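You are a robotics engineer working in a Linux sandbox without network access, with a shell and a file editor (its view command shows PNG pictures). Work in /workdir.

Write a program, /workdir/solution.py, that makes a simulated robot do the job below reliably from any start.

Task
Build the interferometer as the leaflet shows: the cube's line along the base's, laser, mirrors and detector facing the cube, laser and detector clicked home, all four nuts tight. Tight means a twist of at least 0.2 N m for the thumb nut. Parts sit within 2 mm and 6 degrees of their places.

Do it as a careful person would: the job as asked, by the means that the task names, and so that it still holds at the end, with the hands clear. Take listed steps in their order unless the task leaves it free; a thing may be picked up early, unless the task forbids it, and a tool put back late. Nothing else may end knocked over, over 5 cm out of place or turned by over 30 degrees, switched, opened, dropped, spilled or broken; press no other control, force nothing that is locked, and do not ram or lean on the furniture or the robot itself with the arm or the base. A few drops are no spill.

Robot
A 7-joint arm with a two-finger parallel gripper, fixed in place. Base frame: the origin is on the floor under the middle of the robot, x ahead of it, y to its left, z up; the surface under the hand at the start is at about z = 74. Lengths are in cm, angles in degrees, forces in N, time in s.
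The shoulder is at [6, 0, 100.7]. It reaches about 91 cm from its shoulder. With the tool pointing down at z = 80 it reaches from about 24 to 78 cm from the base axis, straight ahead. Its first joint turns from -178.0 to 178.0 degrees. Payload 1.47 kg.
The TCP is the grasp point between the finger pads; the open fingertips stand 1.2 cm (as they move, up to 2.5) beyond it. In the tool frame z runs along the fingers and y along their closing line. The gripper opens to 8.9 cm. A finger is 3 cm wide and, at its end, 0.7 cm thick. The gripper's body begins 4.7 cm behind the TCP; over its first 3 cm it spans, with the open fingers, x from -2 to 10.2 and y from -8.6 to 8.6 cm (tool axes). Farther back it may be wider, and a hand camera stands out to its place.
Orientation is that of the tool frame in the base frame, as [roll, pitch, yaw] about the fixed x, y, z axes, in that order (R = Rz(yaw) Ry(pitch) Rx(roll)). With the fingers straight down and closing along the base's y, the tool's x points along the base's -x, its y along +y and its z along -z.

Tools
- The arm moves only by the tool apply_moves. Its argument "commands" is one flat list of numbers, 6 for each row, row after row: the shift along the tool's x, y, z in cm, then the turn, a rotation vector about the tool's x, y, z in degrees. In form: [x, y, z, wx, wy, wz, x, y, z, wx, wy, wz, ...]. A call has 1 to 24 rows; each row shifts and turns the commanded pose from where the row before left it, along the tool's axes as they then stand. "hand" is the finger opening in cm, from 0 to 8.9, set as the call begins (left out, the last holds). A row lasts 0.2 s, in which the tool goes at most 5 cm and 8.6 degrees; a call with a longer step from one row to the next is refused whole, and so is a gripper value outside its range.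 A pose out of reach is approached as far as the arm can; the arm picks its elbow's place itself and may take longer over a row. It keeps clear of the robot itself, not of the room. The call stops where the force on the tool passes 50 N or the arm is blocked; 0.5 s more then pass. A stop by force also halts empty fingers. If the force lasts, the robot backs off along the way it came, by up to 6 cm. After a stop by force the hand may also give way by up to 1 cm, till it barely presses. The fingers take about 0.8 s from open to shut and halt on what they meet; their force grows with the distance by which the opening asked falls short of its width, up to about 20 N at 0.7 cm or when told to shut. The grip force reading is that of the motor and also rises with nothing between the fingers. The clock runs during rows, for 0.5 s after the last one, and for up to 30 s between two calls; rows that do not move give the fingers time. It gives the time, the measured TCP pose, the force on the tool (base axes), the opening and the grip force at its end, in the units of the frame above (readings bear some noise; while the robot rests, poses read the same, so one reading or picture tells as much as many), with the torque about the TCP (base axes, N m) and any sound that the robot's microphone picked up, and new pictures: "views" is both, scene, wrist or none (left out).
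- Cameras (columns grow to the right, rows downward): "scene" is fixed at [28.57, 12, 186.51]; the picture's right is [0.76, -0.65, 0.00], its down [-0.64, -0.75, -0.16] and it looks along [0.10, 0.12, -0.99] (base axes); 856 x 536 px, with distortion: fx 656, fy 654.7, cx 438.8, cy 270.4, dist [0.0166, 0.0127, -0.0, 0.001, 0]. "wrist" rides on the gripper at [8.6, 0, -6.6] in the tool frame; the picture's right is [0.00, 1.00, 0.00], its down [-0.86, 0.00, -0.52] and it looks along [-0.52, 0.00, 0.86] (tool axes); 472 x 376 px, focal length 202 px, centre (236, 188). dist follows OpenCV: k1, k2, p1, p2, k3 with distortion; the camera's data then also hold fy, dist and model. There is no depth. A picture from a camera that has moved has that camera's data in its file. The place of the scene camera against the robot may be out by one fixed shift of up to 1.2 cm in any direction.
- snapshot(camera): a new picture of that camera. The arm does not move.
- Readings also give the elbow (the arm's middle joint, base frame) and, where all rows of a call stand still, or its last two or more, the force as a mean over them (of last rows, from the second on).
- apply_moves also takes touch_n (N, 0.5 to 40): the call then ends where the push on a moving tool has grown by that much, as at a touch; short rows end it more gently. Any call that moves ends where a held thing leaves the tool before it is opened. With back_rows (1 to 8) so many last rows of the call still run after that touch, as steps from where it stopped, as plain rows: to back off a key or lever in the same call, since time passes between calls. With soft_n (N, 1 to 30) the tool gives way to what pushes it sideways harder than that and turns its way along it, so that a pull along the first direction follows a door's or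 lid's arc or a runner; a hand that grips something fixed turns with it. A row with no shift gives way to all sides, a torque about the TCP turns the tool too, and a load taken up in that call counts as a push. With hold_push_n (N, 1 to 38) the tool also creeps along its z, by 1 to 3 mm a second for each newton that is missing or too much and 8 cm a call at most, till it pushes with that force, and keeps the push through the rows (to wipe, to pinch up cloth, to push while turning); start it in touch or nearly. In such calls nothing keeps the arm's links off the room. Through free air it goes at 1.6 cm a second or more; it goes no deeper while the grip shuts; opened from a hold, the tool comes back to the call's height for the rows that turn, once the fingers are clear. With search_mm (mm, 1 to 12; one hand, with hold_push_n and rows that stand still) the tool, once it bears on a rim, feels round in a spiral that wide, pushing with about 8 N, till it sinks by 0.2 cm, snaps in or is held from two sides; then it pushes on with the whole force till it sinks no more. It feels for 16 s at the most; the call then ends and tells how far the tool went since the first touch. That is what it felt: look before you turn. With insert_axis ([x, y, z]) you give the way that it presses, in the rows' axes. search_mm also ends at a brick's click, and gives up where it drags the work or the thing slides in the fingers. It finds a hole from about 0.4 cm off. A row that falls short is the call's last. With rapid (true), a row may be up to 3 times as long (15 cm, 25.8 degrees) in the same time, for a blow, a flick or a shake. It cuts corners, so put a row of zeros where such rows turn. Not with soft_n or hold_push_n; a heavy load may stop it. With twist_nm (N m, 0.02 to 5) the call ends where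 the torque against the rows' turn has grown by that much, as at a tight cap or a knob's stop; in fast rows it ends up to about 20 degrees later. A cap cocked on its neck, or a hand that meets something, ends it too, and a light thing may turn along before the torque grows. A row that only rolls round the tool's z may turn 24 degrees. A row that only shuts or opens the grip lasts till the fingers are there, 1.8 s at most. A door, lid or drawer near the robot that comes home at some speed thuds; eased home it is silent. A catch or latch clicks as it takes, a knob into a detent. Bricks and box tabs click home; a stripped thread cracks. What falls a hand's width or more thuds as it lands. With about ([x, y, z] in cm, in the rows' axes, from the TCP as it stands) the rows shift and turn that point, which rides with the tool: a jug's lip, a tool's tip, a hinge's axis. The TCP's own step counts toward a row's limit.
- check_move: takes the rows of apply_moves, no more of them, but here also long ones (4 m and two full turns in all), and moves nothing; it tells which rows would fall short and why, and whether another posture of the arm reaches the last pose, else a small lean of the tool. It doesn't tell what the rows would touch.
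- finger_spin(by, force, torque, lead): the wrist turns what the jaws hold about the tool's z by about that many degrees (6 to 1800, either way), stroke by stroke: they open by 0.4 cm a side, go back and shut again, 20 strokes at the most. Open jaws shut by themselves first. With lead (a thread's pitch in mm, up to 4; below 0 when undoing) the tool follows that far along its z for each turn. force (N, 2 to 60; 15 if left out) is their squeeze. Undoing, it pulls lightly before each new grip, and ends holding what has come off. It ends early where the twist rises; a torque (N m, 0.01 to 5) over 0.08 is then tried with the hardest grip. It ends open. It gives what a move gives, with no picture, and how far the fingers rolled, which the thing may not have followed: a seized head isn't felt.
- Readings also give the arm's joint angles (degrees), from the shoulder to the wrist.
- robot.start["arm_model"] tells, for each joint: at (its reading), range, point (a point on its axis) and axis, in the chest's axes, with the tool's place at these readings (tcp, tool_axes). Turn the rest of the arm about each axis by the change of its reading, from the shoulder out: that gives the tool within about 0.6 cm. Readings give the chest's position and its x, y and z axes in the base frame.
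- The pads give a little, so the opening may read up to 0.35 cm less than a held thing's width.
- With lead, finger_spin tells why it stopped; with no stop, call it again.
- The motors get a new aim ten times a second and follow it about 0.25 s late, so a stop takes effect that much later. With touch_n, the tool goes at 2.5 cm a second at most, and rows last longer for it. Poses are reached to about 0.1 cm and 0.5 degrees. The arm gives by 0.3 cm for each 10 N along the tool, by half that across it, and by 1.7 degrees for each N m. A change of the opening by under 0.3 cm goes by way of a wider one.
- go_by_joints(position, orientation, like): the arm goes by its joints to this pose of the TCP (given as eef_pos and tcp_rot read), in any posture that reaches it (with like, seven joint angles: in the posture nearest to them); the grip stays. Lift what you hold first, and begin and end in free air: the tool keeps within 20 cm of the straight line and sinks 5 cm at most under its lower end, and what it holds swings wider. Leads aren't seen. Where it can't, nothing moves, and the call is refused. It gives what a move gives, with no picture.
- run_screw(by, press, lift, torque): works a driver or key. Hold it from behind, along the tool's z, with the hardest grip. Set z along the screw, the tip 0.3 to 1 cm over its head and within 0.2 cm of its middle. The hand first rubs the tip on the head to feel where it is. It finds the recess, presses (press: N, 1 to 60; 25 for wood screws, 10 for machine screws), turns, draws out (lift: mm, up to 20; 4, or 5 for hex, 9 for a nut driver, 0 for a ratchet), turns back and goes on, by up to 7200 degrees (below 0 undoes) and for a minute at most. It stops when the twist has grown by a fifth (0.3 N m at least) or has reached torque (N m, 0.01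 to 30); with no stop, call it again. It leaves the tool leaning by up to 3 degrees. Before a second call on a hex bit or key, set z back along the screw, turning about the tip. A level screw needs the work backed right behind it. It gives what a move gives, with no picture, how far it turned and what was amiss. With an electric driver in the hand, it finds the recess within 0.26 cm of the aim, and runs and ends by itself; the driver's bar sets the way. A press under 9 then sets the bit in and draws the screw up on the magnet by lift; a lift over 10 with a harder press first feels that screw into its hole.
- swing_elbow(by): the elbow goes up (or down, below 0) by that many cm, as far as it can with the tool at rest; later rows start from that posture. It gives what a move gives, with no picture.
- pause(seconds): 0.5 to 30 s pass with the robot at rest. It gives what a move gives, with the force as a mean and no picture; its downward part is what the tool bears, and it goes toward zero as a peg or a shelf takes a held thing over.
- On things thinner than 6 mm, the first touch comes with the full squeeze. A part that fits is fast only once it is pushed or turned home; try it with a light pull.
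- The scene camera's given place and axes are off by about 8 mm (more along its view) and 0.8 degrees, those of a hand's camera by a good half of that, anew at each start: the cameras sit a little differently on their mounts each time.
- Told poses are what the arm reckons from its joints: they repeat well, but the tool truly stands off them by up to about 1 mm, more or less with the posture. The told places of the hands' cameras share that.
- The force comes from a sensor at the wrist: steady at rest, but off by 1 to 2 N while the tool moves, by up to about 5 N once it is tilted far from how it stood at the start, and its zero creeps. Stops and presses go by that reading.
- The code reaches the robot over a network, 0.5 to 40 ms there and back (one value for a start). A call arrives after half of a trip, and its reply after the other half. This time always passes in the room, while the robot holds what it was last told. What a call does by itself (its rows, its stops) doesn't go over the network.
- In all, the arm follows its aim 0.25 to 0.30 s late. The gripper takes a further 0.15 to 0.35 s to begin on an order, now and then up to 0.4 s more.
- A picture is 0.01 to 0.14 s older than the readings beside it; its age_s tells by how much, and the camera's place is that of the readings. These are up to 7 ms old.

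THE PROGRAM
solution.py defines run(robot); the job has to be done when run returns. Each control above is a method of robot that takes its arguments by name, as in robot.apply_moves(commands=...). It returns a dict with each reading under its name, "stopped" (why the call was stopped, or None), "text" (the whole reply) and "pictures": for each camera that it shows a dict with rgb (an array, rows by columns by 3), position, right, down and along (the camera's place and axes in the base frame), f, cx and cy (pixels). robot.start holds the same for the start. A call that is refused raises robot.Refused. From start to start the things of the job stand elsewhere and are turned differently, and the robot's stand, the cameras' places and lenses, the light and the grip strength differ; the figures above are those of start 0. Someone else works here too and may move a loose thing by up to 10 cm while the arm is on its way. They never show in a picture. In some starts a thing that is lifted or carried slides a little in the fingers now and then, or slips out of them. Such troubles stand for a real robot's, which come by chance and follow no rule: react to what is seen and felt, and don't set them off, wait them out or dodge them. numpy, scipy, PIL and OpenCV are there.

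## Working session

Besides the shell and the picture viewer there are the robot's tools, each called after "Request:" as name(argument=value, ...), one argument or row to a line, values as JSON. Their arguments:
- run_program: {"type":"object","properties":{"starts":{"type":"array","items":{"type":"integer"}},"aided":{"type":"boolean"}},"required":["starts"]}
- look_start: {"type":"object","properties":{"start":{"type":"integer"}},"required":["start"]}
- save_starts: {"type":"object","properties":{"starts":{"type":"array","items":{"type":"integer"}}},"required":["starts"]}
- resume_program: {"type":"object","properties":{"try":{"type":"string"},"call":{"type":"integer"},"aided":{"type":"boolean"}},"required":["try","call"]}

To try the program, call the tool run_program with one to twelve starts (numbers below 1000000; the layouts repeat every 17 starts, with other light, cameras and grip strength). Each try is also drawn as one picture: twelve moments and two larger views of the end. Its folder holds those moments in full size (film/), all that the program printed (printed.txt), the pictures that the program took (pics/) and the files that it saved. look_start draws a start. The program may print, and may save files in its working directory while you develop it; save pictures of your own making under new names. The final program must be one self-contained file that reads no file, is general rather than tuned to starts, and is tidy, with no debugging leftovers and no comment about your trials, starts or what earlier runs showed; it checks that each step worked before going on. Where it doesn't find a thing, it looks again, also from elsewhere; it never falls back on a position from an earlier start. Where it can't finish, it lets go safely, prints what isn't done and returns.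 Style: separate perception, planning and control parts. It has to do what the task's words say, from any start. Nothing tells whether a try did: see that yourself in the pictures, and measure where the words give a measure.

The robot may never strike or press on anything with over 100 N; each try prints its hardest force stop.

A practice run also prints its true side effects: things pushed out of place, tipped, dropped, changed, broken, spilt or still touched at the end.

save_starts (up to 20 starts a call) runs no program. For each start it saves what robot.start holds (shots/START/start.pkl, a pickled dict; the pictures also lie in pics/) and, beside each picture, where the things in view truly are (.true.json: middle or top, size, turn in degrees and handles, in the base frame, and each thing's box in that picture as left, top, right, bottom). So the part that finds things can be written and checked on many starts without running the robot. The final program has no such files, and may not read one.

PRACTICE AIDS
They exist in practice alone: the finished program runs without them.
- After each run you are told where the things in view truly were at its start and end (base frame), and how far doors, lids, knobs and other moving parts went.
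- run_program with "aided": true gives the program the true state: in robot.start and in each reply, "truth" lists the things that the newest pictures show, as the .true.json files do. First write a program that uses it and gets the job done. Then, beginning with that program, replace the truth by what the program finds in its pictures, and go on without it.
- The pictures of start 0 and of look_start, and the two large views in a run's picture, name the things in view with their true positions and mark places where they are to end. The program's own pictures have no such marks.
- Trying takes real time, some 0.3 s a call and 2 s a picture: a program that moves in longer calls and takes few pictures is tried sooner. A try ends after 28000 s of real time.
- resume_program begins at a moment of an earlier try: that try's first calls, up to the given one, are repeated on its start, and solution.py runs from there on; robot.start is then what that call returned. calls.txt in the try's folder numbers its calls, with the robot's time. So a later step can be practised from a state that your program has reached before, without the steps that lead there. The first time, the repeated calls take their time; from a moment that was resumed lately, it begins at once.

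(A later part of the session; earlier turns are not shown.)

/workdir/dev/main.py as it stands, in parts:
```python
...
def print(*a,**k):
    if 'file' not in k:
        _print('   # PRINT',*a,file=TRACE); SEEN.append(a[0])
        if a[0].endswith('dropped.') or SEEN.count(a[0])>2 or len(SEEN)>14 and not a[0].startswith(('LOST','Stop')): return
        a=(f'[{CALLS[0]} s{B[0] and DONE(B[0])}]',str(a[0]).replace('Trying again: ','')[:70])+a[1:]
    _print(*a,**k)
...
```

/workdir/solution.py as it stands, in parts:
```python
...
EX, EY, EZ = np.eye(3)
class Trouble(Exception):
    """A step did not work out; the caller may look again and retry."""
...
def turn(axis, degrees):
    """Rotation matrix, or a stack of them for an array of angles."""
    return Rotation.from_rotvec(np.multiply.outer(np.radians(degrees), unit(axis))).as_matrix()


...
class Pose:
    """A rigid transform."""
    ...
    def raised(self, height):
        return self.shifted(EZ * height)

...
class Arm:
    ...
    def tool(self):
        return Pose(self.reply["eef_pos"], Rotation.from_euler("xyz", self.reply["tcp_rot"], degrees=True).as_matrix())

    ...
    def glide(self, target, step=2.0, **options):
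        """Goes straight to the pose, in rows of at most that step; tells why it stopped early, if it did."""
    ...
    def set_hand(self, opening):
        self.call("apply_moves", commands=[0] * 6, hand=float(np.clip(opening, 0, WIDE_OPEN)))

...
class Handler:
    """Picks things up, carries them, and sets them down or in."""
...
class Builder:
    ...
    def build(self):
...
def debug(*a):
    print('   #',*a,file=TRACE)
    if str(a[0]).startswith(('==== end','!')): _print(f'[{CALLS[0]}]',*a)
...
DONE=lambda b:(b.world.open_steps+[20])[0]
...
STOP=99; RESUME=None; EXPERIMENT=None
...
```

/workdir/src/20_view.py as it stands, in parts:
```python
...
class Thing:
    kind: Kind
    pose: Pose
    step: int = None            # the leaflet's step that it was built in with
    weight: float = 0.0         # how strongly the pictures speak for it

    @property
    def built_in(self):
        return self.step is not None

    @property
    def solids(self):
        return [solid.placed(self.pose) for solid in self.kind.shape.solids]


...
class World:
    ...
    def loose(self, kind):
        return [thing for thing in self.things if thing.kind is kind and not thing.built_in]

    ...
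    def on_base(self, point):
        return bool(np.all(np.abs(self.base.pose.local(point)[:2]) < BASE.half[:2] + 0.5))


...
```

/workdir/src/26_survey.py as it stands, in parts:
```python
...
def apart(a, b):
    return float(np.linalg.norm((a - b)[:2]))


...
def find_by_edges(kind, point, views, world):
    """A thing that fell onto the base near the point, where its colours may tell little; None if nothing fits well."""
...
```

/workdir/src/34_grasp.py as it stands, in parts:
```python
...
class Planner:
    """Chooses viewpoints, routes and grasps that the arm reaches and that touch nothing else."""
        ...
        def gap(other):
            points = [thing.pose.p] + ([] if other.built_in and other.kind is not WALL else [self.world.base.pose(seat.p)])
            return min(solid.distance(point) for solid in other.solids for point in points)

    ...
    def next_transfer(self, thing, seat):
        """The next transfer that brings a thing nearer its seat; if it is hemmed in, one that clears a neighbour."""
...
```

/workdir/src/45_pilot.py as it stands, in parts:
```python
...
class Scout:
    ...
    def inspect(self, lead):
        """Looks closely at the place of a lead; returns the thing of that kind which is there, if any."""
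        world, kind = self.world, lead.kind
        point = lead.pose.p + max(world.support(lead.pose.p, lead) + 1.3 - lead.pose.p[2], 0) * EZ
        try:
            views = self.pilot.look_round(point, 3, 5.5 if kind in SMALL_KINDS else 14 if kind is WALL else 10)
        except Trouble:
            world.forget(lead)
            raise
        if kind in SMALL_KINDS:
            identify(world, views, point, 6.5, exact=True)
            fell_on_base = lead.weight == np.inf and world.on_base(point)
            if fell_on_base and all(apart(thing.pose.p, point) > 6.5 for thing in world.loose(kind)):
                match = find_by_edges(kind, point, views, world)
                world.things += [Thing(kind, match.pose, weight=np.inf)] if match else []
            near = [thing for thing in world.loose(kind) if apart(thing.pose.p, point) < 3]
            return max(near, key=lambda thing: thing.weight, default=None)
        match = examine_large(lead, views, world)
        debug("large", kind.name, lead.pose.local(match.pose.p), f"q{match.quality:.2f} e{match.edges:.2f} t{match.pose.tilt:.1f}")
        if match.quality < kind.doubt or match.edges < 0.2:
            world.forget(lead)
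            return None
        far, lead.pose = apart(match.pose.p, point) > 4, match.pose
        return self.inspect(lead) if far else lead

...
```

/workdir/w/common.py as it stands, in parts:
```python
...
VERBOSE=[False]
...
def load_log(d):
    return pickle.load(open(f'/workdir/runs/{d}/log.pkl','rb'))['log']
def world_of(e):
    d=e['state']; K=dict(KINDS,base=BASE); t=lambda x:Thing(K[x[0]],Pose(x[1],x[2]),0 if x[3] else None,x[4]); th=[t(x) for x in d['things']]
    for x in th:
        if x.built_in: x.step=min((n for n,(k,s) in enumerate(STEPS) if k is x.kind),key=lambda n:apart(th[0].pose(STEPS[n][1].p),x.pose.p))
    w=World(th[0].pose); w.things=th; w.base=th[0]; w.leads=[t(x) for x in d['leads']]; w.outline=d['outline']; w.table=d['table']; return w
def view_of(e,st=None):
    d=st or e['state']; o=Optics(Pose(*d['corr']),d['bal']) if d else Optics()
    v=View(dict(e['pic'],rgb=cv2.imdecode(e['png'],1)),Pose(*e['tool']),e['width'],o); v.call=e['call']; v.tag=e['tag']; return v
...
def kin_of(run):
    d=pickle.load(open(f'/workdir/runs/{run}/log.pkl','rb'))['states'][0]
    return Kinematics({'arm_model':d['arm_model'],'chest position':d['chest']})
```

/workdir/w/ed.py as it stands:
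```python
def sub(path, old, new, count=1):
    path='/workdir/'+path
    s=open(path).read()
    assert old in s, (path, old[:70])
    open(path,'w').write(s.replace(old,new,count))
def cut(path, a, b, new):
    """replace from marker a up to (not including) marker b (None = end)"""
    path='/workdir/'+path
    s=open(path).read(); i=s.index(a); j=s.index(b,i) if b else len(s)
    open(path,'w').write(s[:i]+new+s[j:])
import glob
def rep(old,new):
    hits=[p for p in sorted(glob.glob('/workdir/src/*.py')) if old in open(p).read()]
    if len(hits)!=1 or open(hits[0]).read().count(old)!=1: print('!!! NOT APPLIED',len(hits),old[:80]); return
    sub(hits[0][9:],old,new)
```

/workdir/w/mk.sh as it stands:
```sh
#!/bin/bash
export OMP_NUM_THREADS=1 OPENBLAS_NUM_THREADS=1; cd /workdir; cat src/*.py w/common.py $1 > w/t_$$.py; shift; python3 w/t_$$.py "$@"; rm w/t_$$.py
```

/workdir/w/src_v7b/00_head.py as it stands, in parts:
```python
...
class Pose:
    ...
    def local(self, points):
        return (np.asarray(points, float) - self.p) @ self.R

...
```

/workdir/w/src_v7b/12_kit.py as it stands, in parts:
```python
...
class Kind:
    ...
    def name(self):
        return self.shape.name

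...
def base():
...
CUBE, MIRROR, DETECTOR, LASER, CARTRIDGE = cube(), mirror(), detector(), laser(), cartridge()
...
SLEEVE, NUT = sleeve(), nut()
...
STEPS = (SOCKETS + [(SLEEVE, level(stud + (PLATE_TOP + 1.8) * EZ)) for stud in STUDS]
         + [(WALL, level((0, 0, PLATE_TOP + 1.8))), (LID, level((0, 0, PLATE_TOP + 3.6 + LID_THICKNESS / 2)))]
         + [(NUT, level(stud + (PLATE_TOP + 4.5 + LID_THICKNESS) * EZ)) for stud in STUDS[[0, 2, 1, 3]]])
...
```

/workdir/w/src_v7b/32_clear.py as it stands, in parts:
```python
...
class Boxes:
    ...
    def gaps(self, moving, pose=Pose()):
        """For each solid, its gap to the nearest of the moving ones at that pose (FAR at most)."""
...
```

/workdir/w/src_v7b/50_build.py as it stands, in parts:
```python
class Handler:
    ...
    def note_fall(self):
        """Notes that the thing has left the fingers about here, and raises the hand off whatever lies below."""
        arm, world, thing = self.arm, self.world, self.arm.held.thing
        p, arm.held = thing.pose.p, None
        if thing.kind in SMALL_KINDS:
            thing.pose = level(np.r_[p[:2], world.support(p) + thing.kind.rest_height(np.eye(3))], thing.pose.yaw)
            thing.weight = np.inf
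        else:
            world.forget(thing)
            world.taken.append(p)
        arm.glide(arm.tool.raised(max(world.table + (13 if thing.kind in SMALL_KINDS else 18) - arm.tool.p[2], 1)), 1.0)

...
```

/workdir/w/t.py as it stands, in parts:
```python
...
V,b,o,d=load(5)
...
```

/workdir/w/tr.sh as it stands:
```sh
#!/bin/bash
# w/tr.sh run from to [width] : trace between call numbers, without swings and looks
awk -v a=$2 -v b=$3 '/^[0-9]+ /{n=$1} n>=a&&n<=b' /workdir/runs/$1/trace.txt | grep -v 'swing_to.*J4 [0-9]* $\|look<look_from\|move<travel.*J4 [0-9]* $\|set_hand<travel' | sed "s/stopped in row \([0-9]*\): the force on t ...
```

```bash
cd /workdir; PYTHONPATH=w python3 - <<'E'
from ed import *
rep('''            fell_on_base = lead.weight == np.inf and world.on_base(point)
            if fell_on_base and all(apart(thing.pose.p, point) > 6.5 for thing in world.loose(kind)):
                match = find_by_edges(kind, point, views, world)
                world.things += [Thing(kind, match.pose, weight=np.inf)] if match else []
            near = [thing for thing in world.loose(kind) if apart(thing.pose.p, point) < 3]
            return max(near, key=lambda thing: thing.weight, default=None)
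''','''            gaps = {thing: apart(thing.pose.p, point) for thing in world.loose(kind)}
            if lead.credit and world.on_base(point) and min(gaps.values(), default=np.inf) > 6.5:
                if match := find_by_edges(kind, point, views, world):
                    world.things.append(Thing(kind, match.pose, weight=np.inf, credit=lead.credit - 1))
                    return world.things[-1]
            return max((thing for thing in gaps if gaps[thing] < 3), key=lambda thing: thing.weight, default=None)
''')
rep('''    weight: float = 0.0         # how strongly the pictures speak for it
''','''    weight: float = 0.0         # how strongly the pictures speak for it
    credit: int = 0             # how many more times, after a fall, its edges alone may speak for it
''')
rep('''            thing.weight = np.inf
''','''            thing.weight, thing.credit = np.inf, 3
''')
E
cat > w/d242e.py <<'E'
VERBOSE[0]=True
L=load_log('024_start242'); pt=np.array([61.3,-7.2,77.7])
for calls in ((105,107,109),(111,113,115),(257,259,261)):
    E3=[e for e in L if e['call'] in calls]
    W=world_of(E3[0]); V=[view_of(e) for e in E3]; W.things=[t for t in W.things if not (t.kind is MIRROR and W.on_base(t.pose.p))]
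    m=find_by_edges(MIRROR,W.base.pose([7.4,0.1,1.4]),V,W); print('=>',m and (W.base.pose.local(m.pose.p),m.pose.tilt))
    if calls[0]==105:
        th=Thing(MIRROR,m.pose); W.things.append(th); P=Planner(kin_of('024_start242'),W); tr=P.next_transfer(th,STEPS[1][1]); print(tr.thing.kind.name,tr.grasp.merit,tr.goal.tilt)
L=load_log('024_start233'); K=kin_of('024_start233')
e=[e for e in L if e['call']>=1119][0]; W=world_of(e); P=Planner(K,W); tr=P.next_transfer(W.loose(NUT)[0],STEPS[19][1]); print(tr.thing.kind.name,tr.grasp.merit,tr.goal.tilt)
# seated parts taken for fallen ones
VERBOSE[0]=False
for run in ('022_start200','022_start205','022_start210'):
    L=load_log(run); G=[]
    for e in L:
        if e['state'] and 'is_seated' in e['tag']:
            if G and e['call']-G[-1][-1]['call']<=4: G[-1].append(e)
            else: G.append([e])
    out=[]
    for k,g in enumerate(G[:11]):
        W=world_of(g[0]); V=[view_of(e) for e in g]; th=[t for t in W.things if not t.built_in and t is not W.base and W.on_base(t.pose.p)]
        if not th: continue
        W.things.remove(th[0]); m=find_by_edges(th[0].kind,th[0].pose.p+[0.4,0.3,0],V,W)
        out.append(f"{th[0].kind.name[:4]}:"+(f'{m.pose.gap(th[0].pose)[0]:.2f}/{m.pose.tilt:.0f}' if m else 'none'))
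    print(run,*out)
E
w/mk.sh w/d242e.py | grep -v "^propped"
```

```text
by edges ['[ 7.35 -0.34  1.83] t21 q0.08 e0.57', '[ 7.35 -0.34  1.83] t21 q0.08 e0.56', '[3.1  0.26 0.7 ] t90 q-0.23 e0.00', '[ 3.33 -4.37  1.3 ] t90 q-0.52 e0.00']
=> (array([ 7.35, -0.34,  1.83]), 20.79637693316667)
mirror 1.0243510334550927 0.0
by edges ['[ 7.36 -0.35  1.8 ] t20 q-0.05 e0.68', '[4.98 0.71 1.1 ] t90 q-0.08 e0.00', '[ 7.37 -0.35  1.8 ] t20 q-0.05 e0.68', '[ 4.19 -3.93  1.1 ] t90 q-0.37 e0.00', '[3.15 0.59 0.7 ] t90 q-0.12 e0.00']
=> (array([ 7.37, -0.35,  1.8 ]), 19.87699735632777)
by edges ['[ 7.35 -0.34  1.79] t20 q-0.05 e0.55', '[ 7.35 -0.34  1.78] t20 q-0.04 e0.56', '[4.89 0.94 1.1 ] t90 q-0.07 e0.00']
=> (array([ 7.35, -0.34,  1.78]), 19.628666688724532)
nut 0.30509969199941595 51.836481973564595
022_start200 cube:0.08/0 mirr:0.05/2 mirr:0.09/0 dete:0.07/0 lase:0.07/0 lens:0.05/0 aper:0.03/0 cart:0.28/4 filt:0.12/2 wave:0.08/0 slee:0.04/0
022_start205 cube:0.09/0 mirr:0.18/0 mirr:0.12/0 dete:0.04/3 lase:0.16/0 lens:0.22/0 aper:0.06/0 cart:0.16/4 filt:0.15/3 wave:0.11/0 slee:0.19/1
022_start210 cube:0.12/2 mirr:0.13/3 mirr:0.07/0 dete:0.07/0 lase:0.12/0 lens:0.06/0 aper:0.06/0 cart:0.11/6 filt:0.08/0 wave:0.07/0 slee:0.13/0
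```

```bash
cd /workdir; cat build.sh; cat > dev/exp_drop4.py <<'E'

def EXPERIMENT(b):
    rnd=np.random.default_rng(int(abs(b.world.base.pose.p[0]*1e4)))
    plan={0,1,2} | set(map(int,3+rnd.choice(7,3,replace=False)))|{10}; aim0=Handler.aim
    def aim(s,seat,height):
        home=aim0(s,seat,height); st=DONE(b); a=s.arm
        if st in plan and (height<2 or st==10 and height<6 or rnd.random()<0.5):
            plan.discard(st); off=np.r_[rnd.normal(size=2)*rnd.choice([0.05,0.3,0.6]),0]
            a.glide(Pose(a.aim.p+off,turn(EZ,rnd.normal()*rnd.choice([1,10]))@a.aim.R),0.8,touch_n=5); debug('!drop',a.held.thing.kind.name,height,off.round(1))
            a.set_hand(min(a.width+1.0,8.8)); a.glide(a.tool.raised(3.5),1.5); a.set_hand(0); raise Trouble('dropped')
        return home
    Handler.aim=aim; b.build()
E
./build.sh 11 "" "" dev/exp_drop4.py; python3 -m py_compile solution.py && echo ok; rm -rf w/src_v8; cp -r src w/src_v8
```

```text
#!/bin/bash
# ./build.sh STOP [run_dir step] [experiment.py] : development build
cd /workdir; cat src/*.py dev/main.py > solution.py
echo "STOP=${1:-99}; RESUME=None; EXPERIMENT=None" >> solution.py
if [ -n "$2" ] && [ "$2" != - ]; then python3 -c "
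import pickle,base64,sys
d=pickle.load(open('$2/log.pkl','rb'))['states'][$3]; print('resume at call',d['call'],file=sys.stderr); print('RESUME=',base64.b64encode(pickle.dumps(d)))" >> solution.py; fi
[ -n "$4" ] && cat $4 >> solution.py
python3 -m py_compile solution.py
ok
```

Request:
run_program(
  starts=[300,301,302,303,304,305,306,307],
)

```text
start 300: the program ran to its end; ended at 1743 s after 977 calls; force stops 0; side effects: none; picture: runs/025_start300/film.png
truly, at the start (base frame, cm): beam splitter cube middle [13.3, 45.6, 75.1], turned 102.0 degrees; aperture slide middle [40.3, 42.6, 74.4], turned 158.0 degrees; lens slide middle [35.8, 25.7, 75.4], turned 38.0 degrees; mirror mount middle [33.3, 31.1, 75.4], turned 178.0 degrees; mirror mount middle [69.5, 40.3, 75.4], turned -125.0 degrees; wave plate slide middle [41.4, 15.6, 75.4], turned 53.0 degrees; filter slide middle [43.2, 54.1, 75.4], turned -70.0 degrees; drying cartridge middle [38.2, 28.4, 75.3], turned 125.0 degrees; housing wall middle [29.1, 65.4, 75.8], turned -54.0 degrees; clear lid middle [85.1, 21.4, 75.3], turned -129.0 degrees; corner sleeve middle [50.7, 16.6, 75.8], turned 163.0 degrees; corner sleeve middle [75.2, -11.1, 75.8], turned 163.0 degrees; corner sleeve middle [62.6, -7.2, 75.8], turned -21.0 degrees; corner sleeve middle [72.0, 6.1, 76.2], turned -27.0 degrees; laser module middle [38.1, 22.5, 75.3], turned -136.0 degrees; detector module middle [48.1, 48.5, 75.4], turned 105.0 degrees
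truly, at the end (base frame, cm): beam splitter cube middle [55.9, 31.1, 76.9], turned 135.0 degrees; aperture slide middle [51.3, 35.7, 77.2], turned -46.0 degrees; lens slide middle [53.1, 33.9, 77.2], turned -44.0 degrees; mirror mount middle [59.5, 27.5, 77.2], turned -45.0 degrees; mirror mount middle [60.2, 35.3, 77.2], turned 45.0 degrees; wave plate slide middle [58.1, 33.2, 77.2], turned -135.0 degrees; filter slide middle [53.6, 28.7, 77.2], turned 45.0 degrees; drying cartridge middle [53.5, 40.1, 77.1], turned 73.0 degrees; housing wall middle [29.1, 65.4, 75.8], turned -54.0 degrees; clear lid middle [85.1, 21.4, 75.3], turned -129.0 degrees; corner sleeve middle [41.3, 35.4, 77.2], turned 68.0 degrees; corner sleeve middle [75.2, -11.1, 75.8], turned 163.0 degrees; corner sleeve middle [62.6, -7.2, 75.8], turned -21.0 degrees; corner sleeve middle [72.0, 6.1, 76.2], turned -27.0 degrees; laser module middle [49.0, 38.0, 77.1], turned -46.0 degrees; detector module middle [51.8, 26.9, 77.2], turned -45.0 degrees
[69] !drop cube 3.6 [0.6 0.2 0. ]
[144] !drop mirror 1.0 [-0.6  0.8  0. ]
[209 s1] the mirror has slid in the fingers.
[287] !drop mirror 3.6 [-0.3  0.2  0. ]
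[451] !drop laser 3.6 [0. 0. 0.]
[512] !drop lens 1.0 [ 0.1 -0.   0. ]
[637] !drop aperture 3.6 [-0.2 -0.   0. ]
[882] !drop sleeve 6.4 [-0.4 -0.5  0. ]
[976 s11] LOST stop
[977] ==== end done 11 t 1743 real 1264 MB 462

start 301: the program ran to its end; ended at 1924 s after 1068 calls; force stops 0; side effects: none; picture: runs/025_start301/film.png
truly, at the start (base frame, cm): beam splitter cube middle [20.8, 44.4, 75.9], turned 120.0 degrees; aperture slide middle [29.3, 29.4, 75.4], turned -22.0 degrees; lens slide middle [45.2, 51.2, 75.4], turned -33.0 degrees; mirror mount middle [28.7, 22.8, 75.4], turned 128.0 degrees; mirror mount middle [31.4, 43.3, 74.9], turned -83.0 degrees; wave plate slide middle [11.0, 40.3, 75.4], turned 82.0 degrees; filter slide middle [20.0, 27.8, 75.4], turned 58.0 degrees; drying cartridge middle [6.6, 62.1, 75.3], turned -37.0 degrees; housing wall middle [31.8, 56.6, 75.8], turned -45.0 degrees; clear lid middle [86.2, 18.5, 75.3], turned 56.0 degrees; corner sleeve middle [64.2, 29.4, 75.8], turned -139.0 degrees; corner sleeve middle [42.3, 18.7, 75.8], turned -30.0 degrees; corner sleeve middle [69.8, 24.9, 75.8], turned 20.0 degrees; corner sleeve middle [59.1, 10.4, 76.2], turned -53.0 degrees; laser module middle [17.7, 31.9, 75.3], turned 76.0 degrees; detector module middle [23.1, 40.3, 76.2], turned -70.0 degrees
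truly, at the end (base frame, cm): beam splitter cube middle [48.8, 31.1, 76.9], turned -45.0 degrees; aperture slide middle [44.2, 35.7, 77.2], turned 135.0 degrees; lens slide middle [46.1, 33.9, 77.2], turned -45.0 degrees; mirror mount middle [53.1, 35.3, 77.2], turned 45.0 degrees; mirror mount middle [52.4, 27.6, 77.2], turned -45.0 degrees; wave plate slide middle [51.0, 33.3, 77.2], turned 45.0 degrees; filter slide middle [46.5, 28.7, 77.2], turned 45.0 degrees; drying cartridge middle [46.4, 40.1, 77.1], turned -102.0 degrees; housing wall middle [31.8, 56.6, 75.8], turned -45.0 degrees; clear lid middle [86.2, 18.5, 75.3], turned 56.0 degrees; corner sleeve middle [64.2, 29.4, 75.8], turned -139.0 degrees; corner sleeve middle [34.2, 35.4, 77.2], turned -68.0 degrees; corner sleeve middle [69.8, 24.9, 75.8], turned 20.0 degrees; corner sleeve middle [59.1, 10.4, 76.2], turned -53.0 degrees; laser module middle [41.9, 38.0, 77.1], turned -45.0 degrees; detector module middle [44.7, 26.9, 77.2], turned -45.0 degrees
[64] !drop cube 3.6 [ 0.  -0.1  0. ]
[115 s0] the cube is no longer where it was.
[184] !drop mirror 3.6 [-0.  -0.1  0. ]
[203 s1] the mirror is no longer where it was.
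[346 s2] the mirror is no longer where it was.
[531] !drop mirror 1.0 [ 0.2 -0.   0. ]
[655 s4] a move ended early: stopped in row 2: the held thing left the tool; th
[792] !drop cartridge 3.6 [-0.  0.  0.]
[858] !drop filter 3.6 [ 0.4 -0.8  0. ]
[932] !drop wave plate 3.6 [0.5 0.8 0. ]
[1002] !drop sleeve 6.4 [ 0.7 -0.4  0. ]
[1067 s11] LOST stop
[1068] ==== end done 11 t 1924 real 1478 MB 459

start 302: the program ran to its end; ended at 1307 s after 771 calls; force stops 0; side effects: none; picture: runs/025_start302/film.png
truly, at the start (base frame, cm): beam splitter cube middle [29.4, 25.9, 75.1], turned -117.0 degrees; aperture slide middle [27.1, 66.2, 75.4], turned -23.0 degrees; lens slide middle [23.9, 22.2, 75.4], turned -90.0 degrees; mirror mount middle [-2.6, 48.6, 75.4], turned 109.0 degrees; mirror mount middle [31.2, 16.3, 75.4], turned -105.0 degrees; wave plate slide middle [7.3, 60.9, 75.4], turned 32.0 degrees; filter slide middle [21.5, 25.9, 75.4], turned -180.0 degrees; drying cartridge middle [23.5, 63.2, 75.3], turned 0.0 degrees; housing wall middle [30.7, 49.6, 75.8], turned 137.0 degrees; clear lid middle [70.6, 12.6, 75.3], turned -41.0 degrees; corner sleeve middle [62.1, -13.8, 75.8], turned -102.0 degrees; corner sleeve middle [49.4, 10.1, 76.2], turned 17.0 degrees; corner sleeve middle [40.2, 8.3, 75.8], turned -18.0 degrees; corner sleeve middle [72.9, -7.3, 75.8], turned 36.0 degrees; laser module middle [4.2, 40.0, 75.3], turned 179.0 degrees; detector module middle [17.5, 34.5, 76.2], turned -50.0 degrees
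truly, at the end (base frame, cm): beam splitter cube middle [45.3, 27.5, 76.9], turned 135.0 degrees; aperture slide middle [40.7, 32.2, 77.2], turned 135.0 degrees; lens slide middle [42.5, 30.4, 77.2], turned -45.0 degrees; mirror mount middle [49.6, 31.8, 77.2], turned 45.0 degrees; mirror mount middle [48.8, 24.0, 77.2], turned -45.0 degrees; wave plate slide middle [47.5, 29.7, 77.2], turned 45.0 degrees; filter slide middle [43.0, 25.2, 77.2], turned -135.0 degrees; drying cartridge middle [42.9, 36.5, 77.1], turned -74.0 degrees; housing wall middle [30.7, 49.6, 75.8], turned 137.0 degrees; clear lid middle [70.6, 12.6, 75.3], turned -41.0 degrees; corner sleeve middle [62.1, -13.8, 75.8], turned -102.0 degrees; corner sleeve middle [49.4, 10.1, 76.2], turned 17.0 degrees; corner sleeve middle [30.6, 31.8, 77.2], turned 122.0 degrees; corner sleeve middle [72.9, -7.3, 75.8], turned 36.0 degrees; laser module middle [38.4, 34.4, 77.1], turned -45.0 degrees; detector module middle [41.2, 23.3, 77.2], turned -44.0 degrees
[73] !drop cube 3.6 [-0.  -0.3  0. ]
[174] !drop mirror 1.0 [-0.5 -1.   0. ]
[246] !drop mirror 3.6 [-0.1 -0.3  0. ]
[313] !drop detector 1.0 [-0.   0.3  0. ]
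[486] !drop cartridge 3.6 [ 0.1 -0.   0. ]
[589] !drop filter 1.0 [ 0.4 -0.   0. ]
[693] !drop sleeve 6.4 [-0.8  0.4  0. ]
[770 s11] LOST stop
[771] ==== end done 11 t 1307 real 961 MB 475

start 303: the program ran to its end; ended at 1656 s after 938 calls; force stops 0; side effects: none; picture: runs/025_start303/film.png
truly, at the start (base frame, cm): beam splitter cube middle [-0.5, 57.0, 75.1], turned 133.0 degrees; aperture slide middle [31.1, 20.7, 75.4], turned 42.0 degrees; lens slide middle [40.1, 48.9, 75.4], turned -79.0 degrees; mirror mount middle [18.1, 29.1, 75.4], turned -148.0 degrees; mirror mount middle [24.4, 27.8, 75.4], turned 12.0 degrees; wave plate slide middle [6.2, 56.4, 76.2], turned 108.0 degrees; filter slide middle [25.1, 38.6, 74.4], turned 48.0 degrees; drying cartridge middle [16.9, 70.0, 75.3], turned 133.0 degrees; housing wall middle [28.1, 61.3, 75.8], turned -47.0 degrees; clear lid middle [63.0, 19.2, 75.3], turned -45.0 degrees; corner sleeve middle [27.9, 23.9, 75.8], turned -15.0 degrees; corner sleeve middle [40.4, 15.5, 75.8], turned -48.0 degrees; corner sleeve middle [36.1, 19.2, 75.8], turned -15.0 degrees; corner sleeve middle [59.7, -4.5, 76.2], turned -173.0 degrees; laser module middle [47.6, 44.6, 75.3], turned -42.0 degrees; detector module middle [6.4, 38.8, 75.4], turned -19.0 degrees
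truly, at the end (base frame, cm): beam splitter cube middle [41.8, 31.1, 76.9], turned -45.0 degrees; aperture slide middle [37.1, 35.7, 77.2], turned 135.0 degrees; lens slide middle [39.0, 33.9, 77.2], turned 135.0 degrees; mirror mount middle [46.1, 35.3, 77.2], turned 45.0 degrees; mirror mount middle [45.3, 27.5, 77.2], turned -45.0 degrees; wave plate slide middle [44.0, 33.2, 77.2], turned -134.0 degrees; filter slide middle [39.5, 28.7, 77.2], turned 45.0 degrees; drying cartridge middle [39.4, 40.1, 77.1], turned 49.0 degrees; housing wall middle [28.1, 61.3, 75.8], turned -47.0 degrees; clear lid middle [63.0, 19.2, 75.3], turned -45.0 degrees; corner sleeve middle [27.2, 35.4, 77.2], turned -173.0 degrees; corner sleeve middle [59.7, -4.5, 76.2], turned -173.0 degrees; laser module middle [34.9, 38.0, 77.1], turned -45.0 degrees; detector module middle [37.6, 26.9, 77.2], turned -45.0 degrees; thumb nut middle [63.6, -1.2, 75.1], turned 132.0 degrees; thumb nut middle [68.1, -6.3, 74.7], turned -166.0 degrees
[69] !drop cube 3.6 [-0.  -0.1  0. ]
[173] !drop mirror 1.0 [ 0.4 -0.7  0. ]
[243] !drop mirror 1.0 [-0.1 -0.   0. ]
[383] !drop lens 3.6 [-0.4  0.2  0. ]
[505] !drop aperture 3.6 [-0.4 -0.1  0. ]
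[702] !drop filter 1.0 [0.2 0.1 0. ]
[891] !drop sleeve 6.4 [0.  0.1 0. ]
[937 s11] LOST stop
[938] ==== end done 11 t 1656 real 1250 MB 476

start 304: the program ran to its end; ended at 1230 s after 737 calls; force stops 0; side effects: none; picture: runs/025_start304/film.png
truly, at the start (base frame, cm): beam splitter cube middle [11.1, 31.1, 75.1], turned -104.0 degrees; aperture slide middle [4.1, 67.3, 75.4], turned -122.0 degrees; lens slide middle [20.0, 24.3, 75.4], turned 29.0 degrees; mirror mount middle [33.7, 20.5, 75.4], turned -39.0 degrees; mirror mount middle [3.8, 40.6, 74.9], turned -130.0 degrees; wave plate slide middle [29.9, 23.3, 75.4], turned 122.0 degrees; filter slide middle [12.9, 68.2, 75.4], turned -6.0 degrees; drying cartridge middle [17.2, 27.9, 75.3], turned 104.0 degrees; housing wall middle [24.9, 55.8, 75.8], turned -49.0 degrees; clear lid middle [75.2, 15.4, 75.3], turned -130.0 degrees; corner sleeve middle [55.4, 36.5, 75.8], turned -13.0 degrees; corner sleeve middle [63.7, 0.0, 76.2], turned 95.0 degrees; corner sleeve middle [39.2, 16.5, 75.8], turned 79.0 degrees; corner sleeve middle [51.2, -7.9, 75.8], turned -24.0 degrees; laser module middle [34.5, 14.8, 75.3], turned 42.0 degrees; detector module middle [5.8, 62.4, 75.4], turned -16.0 degrees
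truly, at the end (base frame, cm): beam splitter cube middle [41.8, 31.0, 76.9], turned 135.0 degrees; aperture slide middle [37.1, 35.7, 77.2], turned 135.0 degrees; lens slide middle [39.0, 33.9, 77.2], turned -45.0 degrees; mirror mount middle [45.3, 27.5, 77.2], turned -45.0 degrees; mirror mount middle [46.0, 35.3, 77.2], turned 45.0 degrees; wave plate slide middle [44.0, 33.2, 77.2], turned -135.0 degrees; filter slide middle [39.4, 28.7, 77.2], turned 44.0 degrees; drying cartridge middle [39.4, 40.1, 77.1], turned -73.0 degrees; housing wall middle [24.9, 55.8, 75.8], turned -49.0 degrees; clear lid middle [75.2, 15.4, 75.3], turned -130.0 degrees; corner sleeve middle [27.2, 35.4, 77.2], turned 84.0 degrees; corner sleeve middle [63.7, 0.0, 76.2], turned 95.0 degrees; corner sleeve middle [51.2, -7.9, 75.8], turned -24.0 degrees; laser module middle [34.8, 38.0, 77.1], turned -45.0 degrees; detector module middle [37.6, 26.9, 77.2], turned -45.0 degrees; thumb nut middle [59.0, 33.6, 74.7], turned 82.0 degrees
[72] !drop cube 1.0 [0.  0.1 0. ]
[170] !drop mirror 1.0 [-0.1  0.   0. ]
[239] !drop mirror 3.6 [ 0.2 -1.2  0. ]
[310] !drop detector 1.0 [ 1.2 -0.5  0. ]
[415] !drop lens 1.0 [ 1.2 -0.1  0. ]
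[620] !drop wave plate 1.0 [0.1 0.  0. ]
[690] !drop sleeve 5.7 [ 0.  -0.1  0. ]
[736 s11] LOST stop
[737] ==== end done 11 t 1230 real 966 MB 477

start 305: the program ran to its end; ended at 1571 s after 907 calls; force stops 0; side effects: none; picture: runs/025_start305/film.png
truly, at the start (base frame, cm): beam splitter cube middle [31.9, 20.7, 75.1], turned -40.0 degrees; aperture slide middle [6.0, 64.8, 75.4], turned 30.0 degrees; lens slide middle [11.5, 38.0, 75.4], turned -77.0 degrees; mirror mount middle [5.7, 46.6, 74.9], turned -114.0 degrees; mirror mount middle [18.7, 30.8, 75.4], turned -52.0 degrees; wave plate slide middle [36.9, 48.2, 75.4], turned -85.0 degrees; filter slide middle [31.5, 38.2, 75.4], turned 129.0 degrees; drying cartridge middle [28.6, 23.4, 75.3], turned -132.0 degrees; housing wall middle [36.6, 72.3, 75.8], turned -4.0 degrees; clear lid middle [72.9, 17.3, 75.3], turned -41.0 degrees; corner sleeve middle [65.2, -13.8, 75.8], turned -45.0 degrees; corner sleeve middle [56.9, -6.1, 75.8], turned 35.0 degrees; corner sleeve middle [67.0, 0.2, 76.2], turned -175.0 degrees; corner sleeve middle [51.5, 5.6, 76.2], turned 157.0 degrees; laser module middle [9.2, 55.3, 75.8], turned -90.0 degrees; detector module middle [17.2, 34.5, 75.4], turned 56.0 degrees
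truly, at the end (base frame, cm): beam splitter cube middle [48.9, 31.1, 76.9], turned 135.0 degrees; aperture slide middle [44.2, 35.7, 77.2], turned 135.0 degrees; lens slide middle [46.0, 33.9, 77.2], turned 135.0 degrees; mirror mount middle [53.1, 35.3, 77.2], turned 45.0 degrees; mirror mount middle [52.4, 27.5, 77.2], turned -45.0 degrees; wave plate slide middle [51.1, 33.2, 77.2], turned -135.0 degrees; filter slide middle [46.6, 28.7, 77.2], turned -135.0 degrees; drying cartridge middle [46.5, 40.1, 77.1], turned 172.0 degrees; housing wall middle [36.6, 72.3, 75.8], turned -4.0 degrees; clear lid middle [72.9, 17.3, 75.3], turned -41.0 degrees; corner sleeve middle [65.2, -13.8, 75.8], turned -45.0 degrees; corner sleeve middle [56.9, -6.1, 75.8], turned 35.0 degrees; corner sleeve middle [67.0, 0.2, 76.2], turned -175.0 degrees; corner sleeve middle [34.2, 35.4, 77.2], turned -21.0 degrees; laser module middle [41.9, 38.0, 77.2], turned -45.0 degrees; detector module middle [44.7, 26.9, 77.2], turned -45.0 degrees
[72] !drop cube 1.0 [0.1 0.3 0. ]
[200] !drop mirror 1.0 [0.1 0.3 0. ]
[271] !drop mirror 3.6 [ 0.3 -0.1  0. ]
[435] !drop laser 1.0 [-0.3  0.5  0. ]
[577] !drop cartridge 1.0 [-0.1  0.3  0. ]
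[647] !drop filter 1.0 [ 0.  -0.1  0. ]
[787] !drop sleeve 5.7 [-0.1 -0.3  0. ]
[906 s11] LOST stop
[907] ==== end done 11 t 1571 real 1210 MB 461

start 306: the program ran to its end; ended at 1767 s after 1018 calls; force stops 0; side effects: none; picture: runs/025_start306/film.png
truly, at the start (base frame, cm): beam splitter cube middle [22.3, 58.4, 75.1], turned 139.0 degrees; aperture slide middle [8.1, 54.6, 75.4], turned 159.0 degrees; lens slide middle [15.3, 36.9, 75.4], turned -31.0 degrees; mirror mount middle [35.1, 34.1, 74.9], turned -10.0 degrees; mirror mount middle [17.9, 33.5, 74.9], turned -135.0 degrees; wave plate slide middle [26.2, 42.4, 76.2], turned -16.0 degrees; filter slide middle [34.6, 41.4, 74.4], turned -169.0 degrees; drying cartridge middle [24.6, 50.1, 75.1], turned -45.0 degrees; housing wall middle [37.5, 53.0, 75.8], turned -50.0 degrees; clear lid middle [73.0, 14.3, 75.3], turned -49.0 degrees; corner sleeve middle [32.3, 24.5, 75.8], turned -38.0 degrees; corner sleeve middle [63.1, 35.8, 75.8], turned 38.0 degrees; corner sleeve middle [55.4, 3.7, 76.2], turned -71.0 degrees; corner sleeve middle [69.7, -13.7, 75.8], turned -172.0 degrees; laser module middle [20.8, 44.9, 76.1], turned -142.0 degrees; detector module middle [39.5, 22.5, 75.4], turned -83.0 degrees
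truly, at the end (base frame, cm): beam splitter cube middle [52.4, 27.5, 76.9], turned -45.0 degrees; aperture slide middle [47.7, 32.2, 77.2], turned -45.0 degrees; lens slide middle [49.5, 30.3, 77.2], turned 135.0 degrees; mirror mount middle [56.6, 31.7, 77.2], turned 45.0 degrees; mirror mount middle [55.9, 24.0, 77.2], turned -45.0 degrees; wave plate slide middle [54.6, 29.7, 77.2], turned -135.0 degrees; filter slide middle [50.1, 25.2, 77.2], turned -135.0 degrees; drying cartridge middle [50.0, 36.6, 77.1], turned -66.0 degrees; housing wall middle [37.5, 53.0, 75.8], turned -50.0 degrees; clear lid middle [73.0, 14.3, 75.3], turned -49.0 degrees; corner sleeve middle [5.2, 57.2, 74.7], turned 87.0 degrees; corner sleeve middle [37.7, 31.8, 77.2], turned 99.0 degrees; corner sleeve middle [55.4, 3.7, 76.2], turned -71.0 degrees; corner sleeve middle [69.7, -13.7, 75.8], turned -172.0 degrees; laser module middle [45.5, 34.4, 77.1], turned -45.0 degrees; detector module middle [48.2, 23.3, 77.2], turned -45.0 degrees
[72] !drop cube 1.0 [ 0.5 -0.2  0. ]
[191 s1] the mirror is no longer where it was.
[207 s1] the mirror is no longer where it was.
[264] !drop mirror 1.0 [-0. -0.  0.]
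[335] !drop mirror 3.6 [ 0.1 -0.   0. ]
[513] !drop laser 1.0 [-0.5  0.2  0. ]
[581] !drop lens 3.6 [ 0.1 -0.   0. ]
[651] !drop aperture 3.6 [ 0.1 -0.7  0. ]
[929] !drop sleeve 5.7 [ 0.2 -0.4  0. ]
[1017 s11] LOST stop
[1018] ==== end done 11 t 1767 real 1310 MB 478

start 307: the program ran to its end; ended at 1566 s after 907 calls; force stops 0; side effects: none; picture: runs/025_start307/film.png
truly, at the start (base frame, cm): beam splitter cube middle [18.2, 40.0, 75.1], turned 178.0 degrees; aperture slide middle [46.1, 53.1, 75.4], turned -173.0 degrees; lens slide middle [21.4, 69.9, 75.4], turned 177.0 degrees; mirror mount middle [32.6, 38.7, 76.2], turned -137.0 degrees; mirror mount middle [13.7, 44.7, 75.4], turned -126.0 degrees; wave plate slide middle [42.1, 43.3, 75.4], turned -127.0 degrees; filter slide middle [18.9, 63.6, 75.4], turned 153.0 degrees; drying cartridge middle [33.8, 27.0, 75.3], turned 10.0 degrees; housing wall middle [40.5, 66.2, 75.8], turned -125.0 degrees; clear lid middle [80.2, 15.6, 75.3], turned -49.0 degrees; corner sleeve middle [59.8, 48.3, 75.8], turned 160.0 degrees; corner sleeve middle [57.7, -0.9, 75.8], turned 31.0 degrees; corner sleeve middle [73.9, -13.6, 75.8], turned -40.0 degrees; corner sleeve middle [67.1, 7.9, 76.2], turned -176.0 degrees; laser module middle [53.4, 53.7, 75.3], turned 138.0 degrees; detector module middle [46.1, 47.0, 75.4], turned 0.0 degrees
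truly, at the end (base frame, cm): beam splitter cube middle [55.9, 31.0, 76.9], turned -45.0 degrees; aperture slide middle [51.3, 35.7, 77.2], turned -45.0 degrees; lens slide middle [53.1, 33.9, 77.2], turned 135.0 degrees; mirror mount middle [60.2, 35.3, 77.2], turned 45.0 degrees; mirror mount middle [59.4, 27.5, 77.2], turned -45.0 degrees; wave plate slide middle [58.1, 33.2, 77.2], turned -135.0 degrees; filter slide middle [53.6, 28.7, 77.2], turned 45.0 degrees; drying cartridge middle [53.5, 40.1, 77.1], turned 100.0 degrees; housing wall middle [40.5, 66.2, 75.8], turned -125.0 degrees; clear lid middle [80.2, 15.6, 75.3], turned -49.0 degrees; corner sleeve middle [8.8, 61.1, 74.7], turned -76.0 degrees; corner sleeve middle [41.3, 35.4, 77.2], turned -155.0 degrees; corner sleeve middle [73.9, -13.6, 75.8], turned -40.0 degrees; corner sleeve middle [67.1, 7.9, 76.2], turned -176.0 degrees; laser module middle [49.0, 38.0, 77.1], turned -45.0 degrees; detector module middle [51.7, 26.9, 77.2], turned -45.0 degrees
[66] !drop cube 3.6 [ 0.1 -0.1  0. ]
[166] !drop mirror 1.0 [-0.3 -0.2  0. ]
[232] !drop mirror 3.6 [ 0.3 -0.4  0. ]
[304] !drop detector 3.6 [ 0.5 -0.2  0. ]
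[342 s3] the fingers did not close on the detector as they should.
[506] !drop lens 1.0 [0.  0.1 0. ]
[647] !drop filter 3.6 [-0.1  0.1  0. ]
[814] !drop sleeve 6.4 [0.5 0.3 0. ]
[906 s11] LOST stop
[907] ==== end done 11 t 1566 real 1178 MB 473
```

```bash
cd /workdir; grep -h "by edges" runs/025_*/trace.txt | cut -c1-250; w/tr.sh 025_start305 435 480 200 | grep -v "propped\|match [sc]" | head -40; for r in runs/025_*; do echo $r $(grep -c snap $r/trace.txt); done
```

```text
   # by edges ['[2.62 2.73 1.3 ] t90 q-0.33 e0.00', '[2.71 0.18 0.7 ] t90 q-0.21 e0.00', '[2.67 0.24 0.7 ] t90 q-0.20 e0.00', '[ 2.36 12.   -1.17] t90 q0.55 e0.71', '[2.88 1.   0.7 ] t90 q-0.27 e0.00']
   # by edges ['[3.46 1.49 1.1 ] t0 q-0.23 e0.00', '[ 4.55 -2.82  1.1 ] t0 q-0.29 e0.00', '[4.75 2.19 1.1 ] t0 q-0.16 e0.00', '[ 5.38 -3.61  1.26] t25 q-0.22 e0.18', '[-2.07 -6.04  1.01] t90 q0.68 e0.63', '[-1.9  -5.75  1.15] t86 q0.63 e0.24', '[ 4.6
   # by edges ['[2.49 6.05 1.91] t12 q0.06 e0.53', '[2.82 0.36 0.7 ] t90 q-0.29 e0.00', '[2.5  6.05 1.92] t12 q0.06 e0.54', '[2.5  6.05 1.92] t12 q0.06 e0.53']
   # by edges ['[-10.04  -6.99   1.76] t5 q0.37 e0.40', '[-10.04  -6.98   1.77] t5 q0.37 e0.40', '[-9.76 -6.63  1.8 ] t9 q0.36 e0.34', '[-10.04  -6.99   1.77] t6 q0.37 e0.40']
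   # by edges ['[2.75 5.56 1.88] t0 q0.10 e0.48', '[2.79 0.36 0.7 ] t90 q-0.21 e0.00', '[2.75 5.56 1.88] t0 q0.09 e0.49', '[2.75 5.56 1.88] t0 q0.09 e0.49']
   # by edges ['[7.42 0.12 1.88] t2 q0.10 e0.51', '[7.42 0.13 1.88] t2 q0.10 e0.50', '[3.85 1.27 0.7 ] t90 q-0.11 e0.00', '[3.13 0.65 0.7 ] t90 q-0.13 e0.00', '[3.13 0.66 0.7 ] t90 q-0.13 e0.00']
   # by edges ['[2.53 4.41 1.16] t90 q0.09 e0.60', '[2.53 4.41 1.16] t90 q0.09 e0.60', '[2.78 0.36 0.7 ] t90 q-0.22 e0.00', '[ 0.47 13.   -1.03] t98 q-0.66 e0.15']
   # by edges ['[-9.1  -7.19  0.4 ] t90 q0.05 e0.00', '[-9.15 -7.24  0.4 ] t90 q0.06 e0.00', '[-5.63 -2.8   0.8 ] t90 q0.07 e0.00', '[-18.05  -8.6   -0.3 ] t81 q0.01 e0.21']
   # by edges ['[2.79 2.82 0.7 ] t90 q-0.27 e0.00', '[2.66 0.41 0.7 ] t90 q-0.25 e0.00', '[2.74 1.37 0.7 ] t90 q-0.30 e0.00']
   # by edges ['[3.04 5.69 1.87] t0 q0.12 e0.67', '[3.04 5.69 1.87] t0 q0.12 e0.67', '[7.01 0.05 1.3 ] t90 q-0.19 e0.00']
435 754 glide<aim<insert {'touch_n': 5} 5 [41.64,38.48,80.44] e [0.02,0.04,0.02] [0,0.1,0.1] F [0.2,0.7,0] [-0.12,0.04,0.01] w 1.99 J4 115 
   # !drop laser 1.0 [-0.3  0.5  0. ]
436 755 set_hand<aim<insert {'hand': 2.99} 1 [41.65,38.46,80.42] e [0.03,0.02,0] [0,0.1,0.1] F [-0.05,0.9,0.51] [-0.13,0.01,0.01] w 3.0 J4 115 
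437 756 glide<aim<insert  3 [41.63,38.43,83.94] e [-0.02,-0.03,0.02] [-0.1,0,0] F [-0.1,1.0,0.4] [-0.15,-0.01,0.01] w 3.0 J4 114 
438 758 set_hand<aim<insert {'hand': 0.0} 1 [41.63,38.43,83.94] e [-0.02,-0.03,0.02] [0,0,0] F [-0.1,1.09,0.65] [-0.18,-0.02,0] w 0.0 J4 114 
   # PRINT Trying again: dropped.
439 758 set_hand<set_aside<recover {'hand': 0.0} 1 [41.63,38.43,83.94] e [-0.02,-0.03,0.02] [0,0,0] F [-0.07,1.06,0.67] [-0.19,-0.02,0] w 0.0 J4 114 
440 760 glide<note_fall<set_aside  4 [41.61,38.39,86.98] e [-0.02,-0.04,0.01] [0.0,0,0] F [-0.3,0.9,0.7] [-0.15,-0.03,0.01] w 0.0 J4 113 
   # base [-0.03 -0.01 -0.  ] 0.03 e0.75
   # ==== step 4 laser t 765 real 588 MB 461
   # match laser [-7.7   0.15  1.78] t0 q1.02 e0.68 w11.83 ['nut 4.88'] False
   # base [ 0.01  0.   -0.  ] -0.01 e0.75
   # seated? cube [ 0.01 -0.02  0.  ] t1.8 proud 0.00 q0.07 ['0.79','0.79','0.78','0.58']
   # seated? mirror [-0.01  0.05  0.01] t2.4 proud 0.01 q-0.00 ['0.61','0.60','0.61','0.38']
   # seated? mirror [-0.01 -0.03  0.01] t1.0 proud 0.01 q0.02 ['0.59','0.58','0.55','0.45']
   # seated? detector [-0.02 -0.01  0.  ] t1.0 proud 0.00 q0.42 ['0.70','0.71','0.70','0.46']
   # plan laser True lean 0 t0 w2.0/3.0 m1.98 [0.   0.   2.35]
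458 798 look<look<pick {'views': 'wrist'} 1 [41.65,38.43,82.33] e [-0.02,-0.01,0.03] [0,-0.2,-0.1] F [-0.03,0.77,0.83] [-0.1,0.02,0.01] w 3.04 J4 115 
   # last look [-0.07  0.02 -0.  ] 0.6 q0.95 e0.66
459 799 glide<pick<carry_out {'touch_n': 5} 5 [41.66,38.46,79.91] e [-0.01,0.02,0.01] [0,-0.2,-0.1] F [0.0,1.0,0.9] [-0.17,0,0.01] w 3.04 J4 115 
460 801 set_hand<pick<carry_out {'hand': 0.0} 1 [41.66,38.47,79.93] e [-0.01,0.03,0.03] [0,-0.2,-0.1] F [0.08,0.95,0.95] [-0.1,0.02,0.01] w 1.99 J4 115 
   # closed 1.99 2.0 27.4 [0.2,0.9,0.9]
461 802 look<look<pick {'views': 'wrist'} 1 [41.66,38.46,79.93] e [-0.01,0.02,0.03] [0,-0.2,-0.1] F [0.19,1.07,1.02] [-0.11,-0.01,0.01] w 1.99 J4 115 
   # hand ['[-0.05 -0.02  0.11] [-0.03  1.99 -0.05] 0.78','[-0.14 -0.01  0.19] [-0.07  1.63 -0.54] 0.78']
462 804 glide<move<lift {'touch_n': 7} 8 [41.67,38.44,83.48] e [0.0,0,-0.02] [0,-0.2,-0.1] F [0.0,0.7,-0.2] [-0.11,-0.02,0.01] w 1.99 J4 114 
463 805 carry_along<travel<insert  2 [41.89,38.0,83.07] e [0.22,-0.44,-0.43] [0.0,-0.2,11.6] F [-0.1,0.9,0.2] [-0.14,0,0] w 1.99 J4 115 
   # carried [ 2.23 -0.05 -2.4   0.06  1.49  0.09 -1.26] [0.06 0.28]
464 805 glide<move<aim {'touch_n': 8} 1 [41.89,38.0,83.07] e [-0.03,0.02,0.05] [0,-0.2,-0.3] F [0.1,0.9,0.2] [-0.12,0.02,0] w 1.99 J4 115 
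465 806 look<look<check_grip {'views': 'wrist'} 1 [41.89,38.0,83.07] e [-0.03,0.02,0.05] [0,-0.2,-0.3] F [-0.05,0.97,0.08] [-0.13,0.01,0.01] w 1.99 J4 115 
   # shift 0.04 d0.09 a1.4 e0.86
   # base [ 0.02 -0.03 -0.  ] -0.04 e0.76
466 807 glide<move<aim {'touch_n': 8} 1 [41.89,38.0,83.07] e [-0.03,0.03,0.05] [0,-0.2,-0.3] F [0.0,1.1,-0.1] [-0.15,0.01,0.01] w 1.99 J4 115 
467 809 glide<move<aim {'touch_n': 8} 4 [41.9,37.99,80.4] e [-0.02,0.02,-0.02] [0,-0.2,-0.3] F [0.1,1.0,0.1] [-0.15,0.01,0.02] w 1.99 J4 116 
468 809 look<look<check_grip {'views': 'wrist'} 1 [41.9,37.98,80.43] e [-0.02,0.01,0.01] [0,-0.2,-0.3] F [0.09,0.92,0.11] [-0.12,0.03,0.01] w 1.99 J4 116 
   # shift 0.04 d0.11 a1.2 e0.79
   # base [ 0.01 -0.01  0.  ] -0.04 e0.79
469 810 glide<move<aim {'touch_n': 8} 1 [41.9,37.98,80.43] e [-0.02,0.01,0.01] [0,-0.2,-0.3] F [0.0,0.9,0.1] [-0.14,0.02,0.02] w 1.99 J4 116 
470 814 glide<lower_home<insert {'touch_n': 4} 15 [41.91,37.96,79.46] e [-0.01,-0.01,0.54] [0,-0.2,-0.3] F [0.3,0.8,-0.7] [-0.13,0.01,0] w 1.99 J4 116 heard: snap | TOUCH13
   # lowered [-0.01 -0.01  0.04] [0.3,0.8,-0.7]
471 815 set_hand<let_go<carry_out {'hand': 2.7} 1 [41.88,37.98,79.56] e [-0.04,0.01,0.1] [0.0,-0.2,0.2] F [0.12,0.8,0.28] [-0.14,0.04,0.01] w 2.71 J4 116 heard: pop
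runs/025_start300 2
runs/025_start301 2
runs/025_start302 2
runs/025_start303 2
runs/025_start304 2
runs/025_start305 2
runs/025_start306 2
runs/025_start307 2
```

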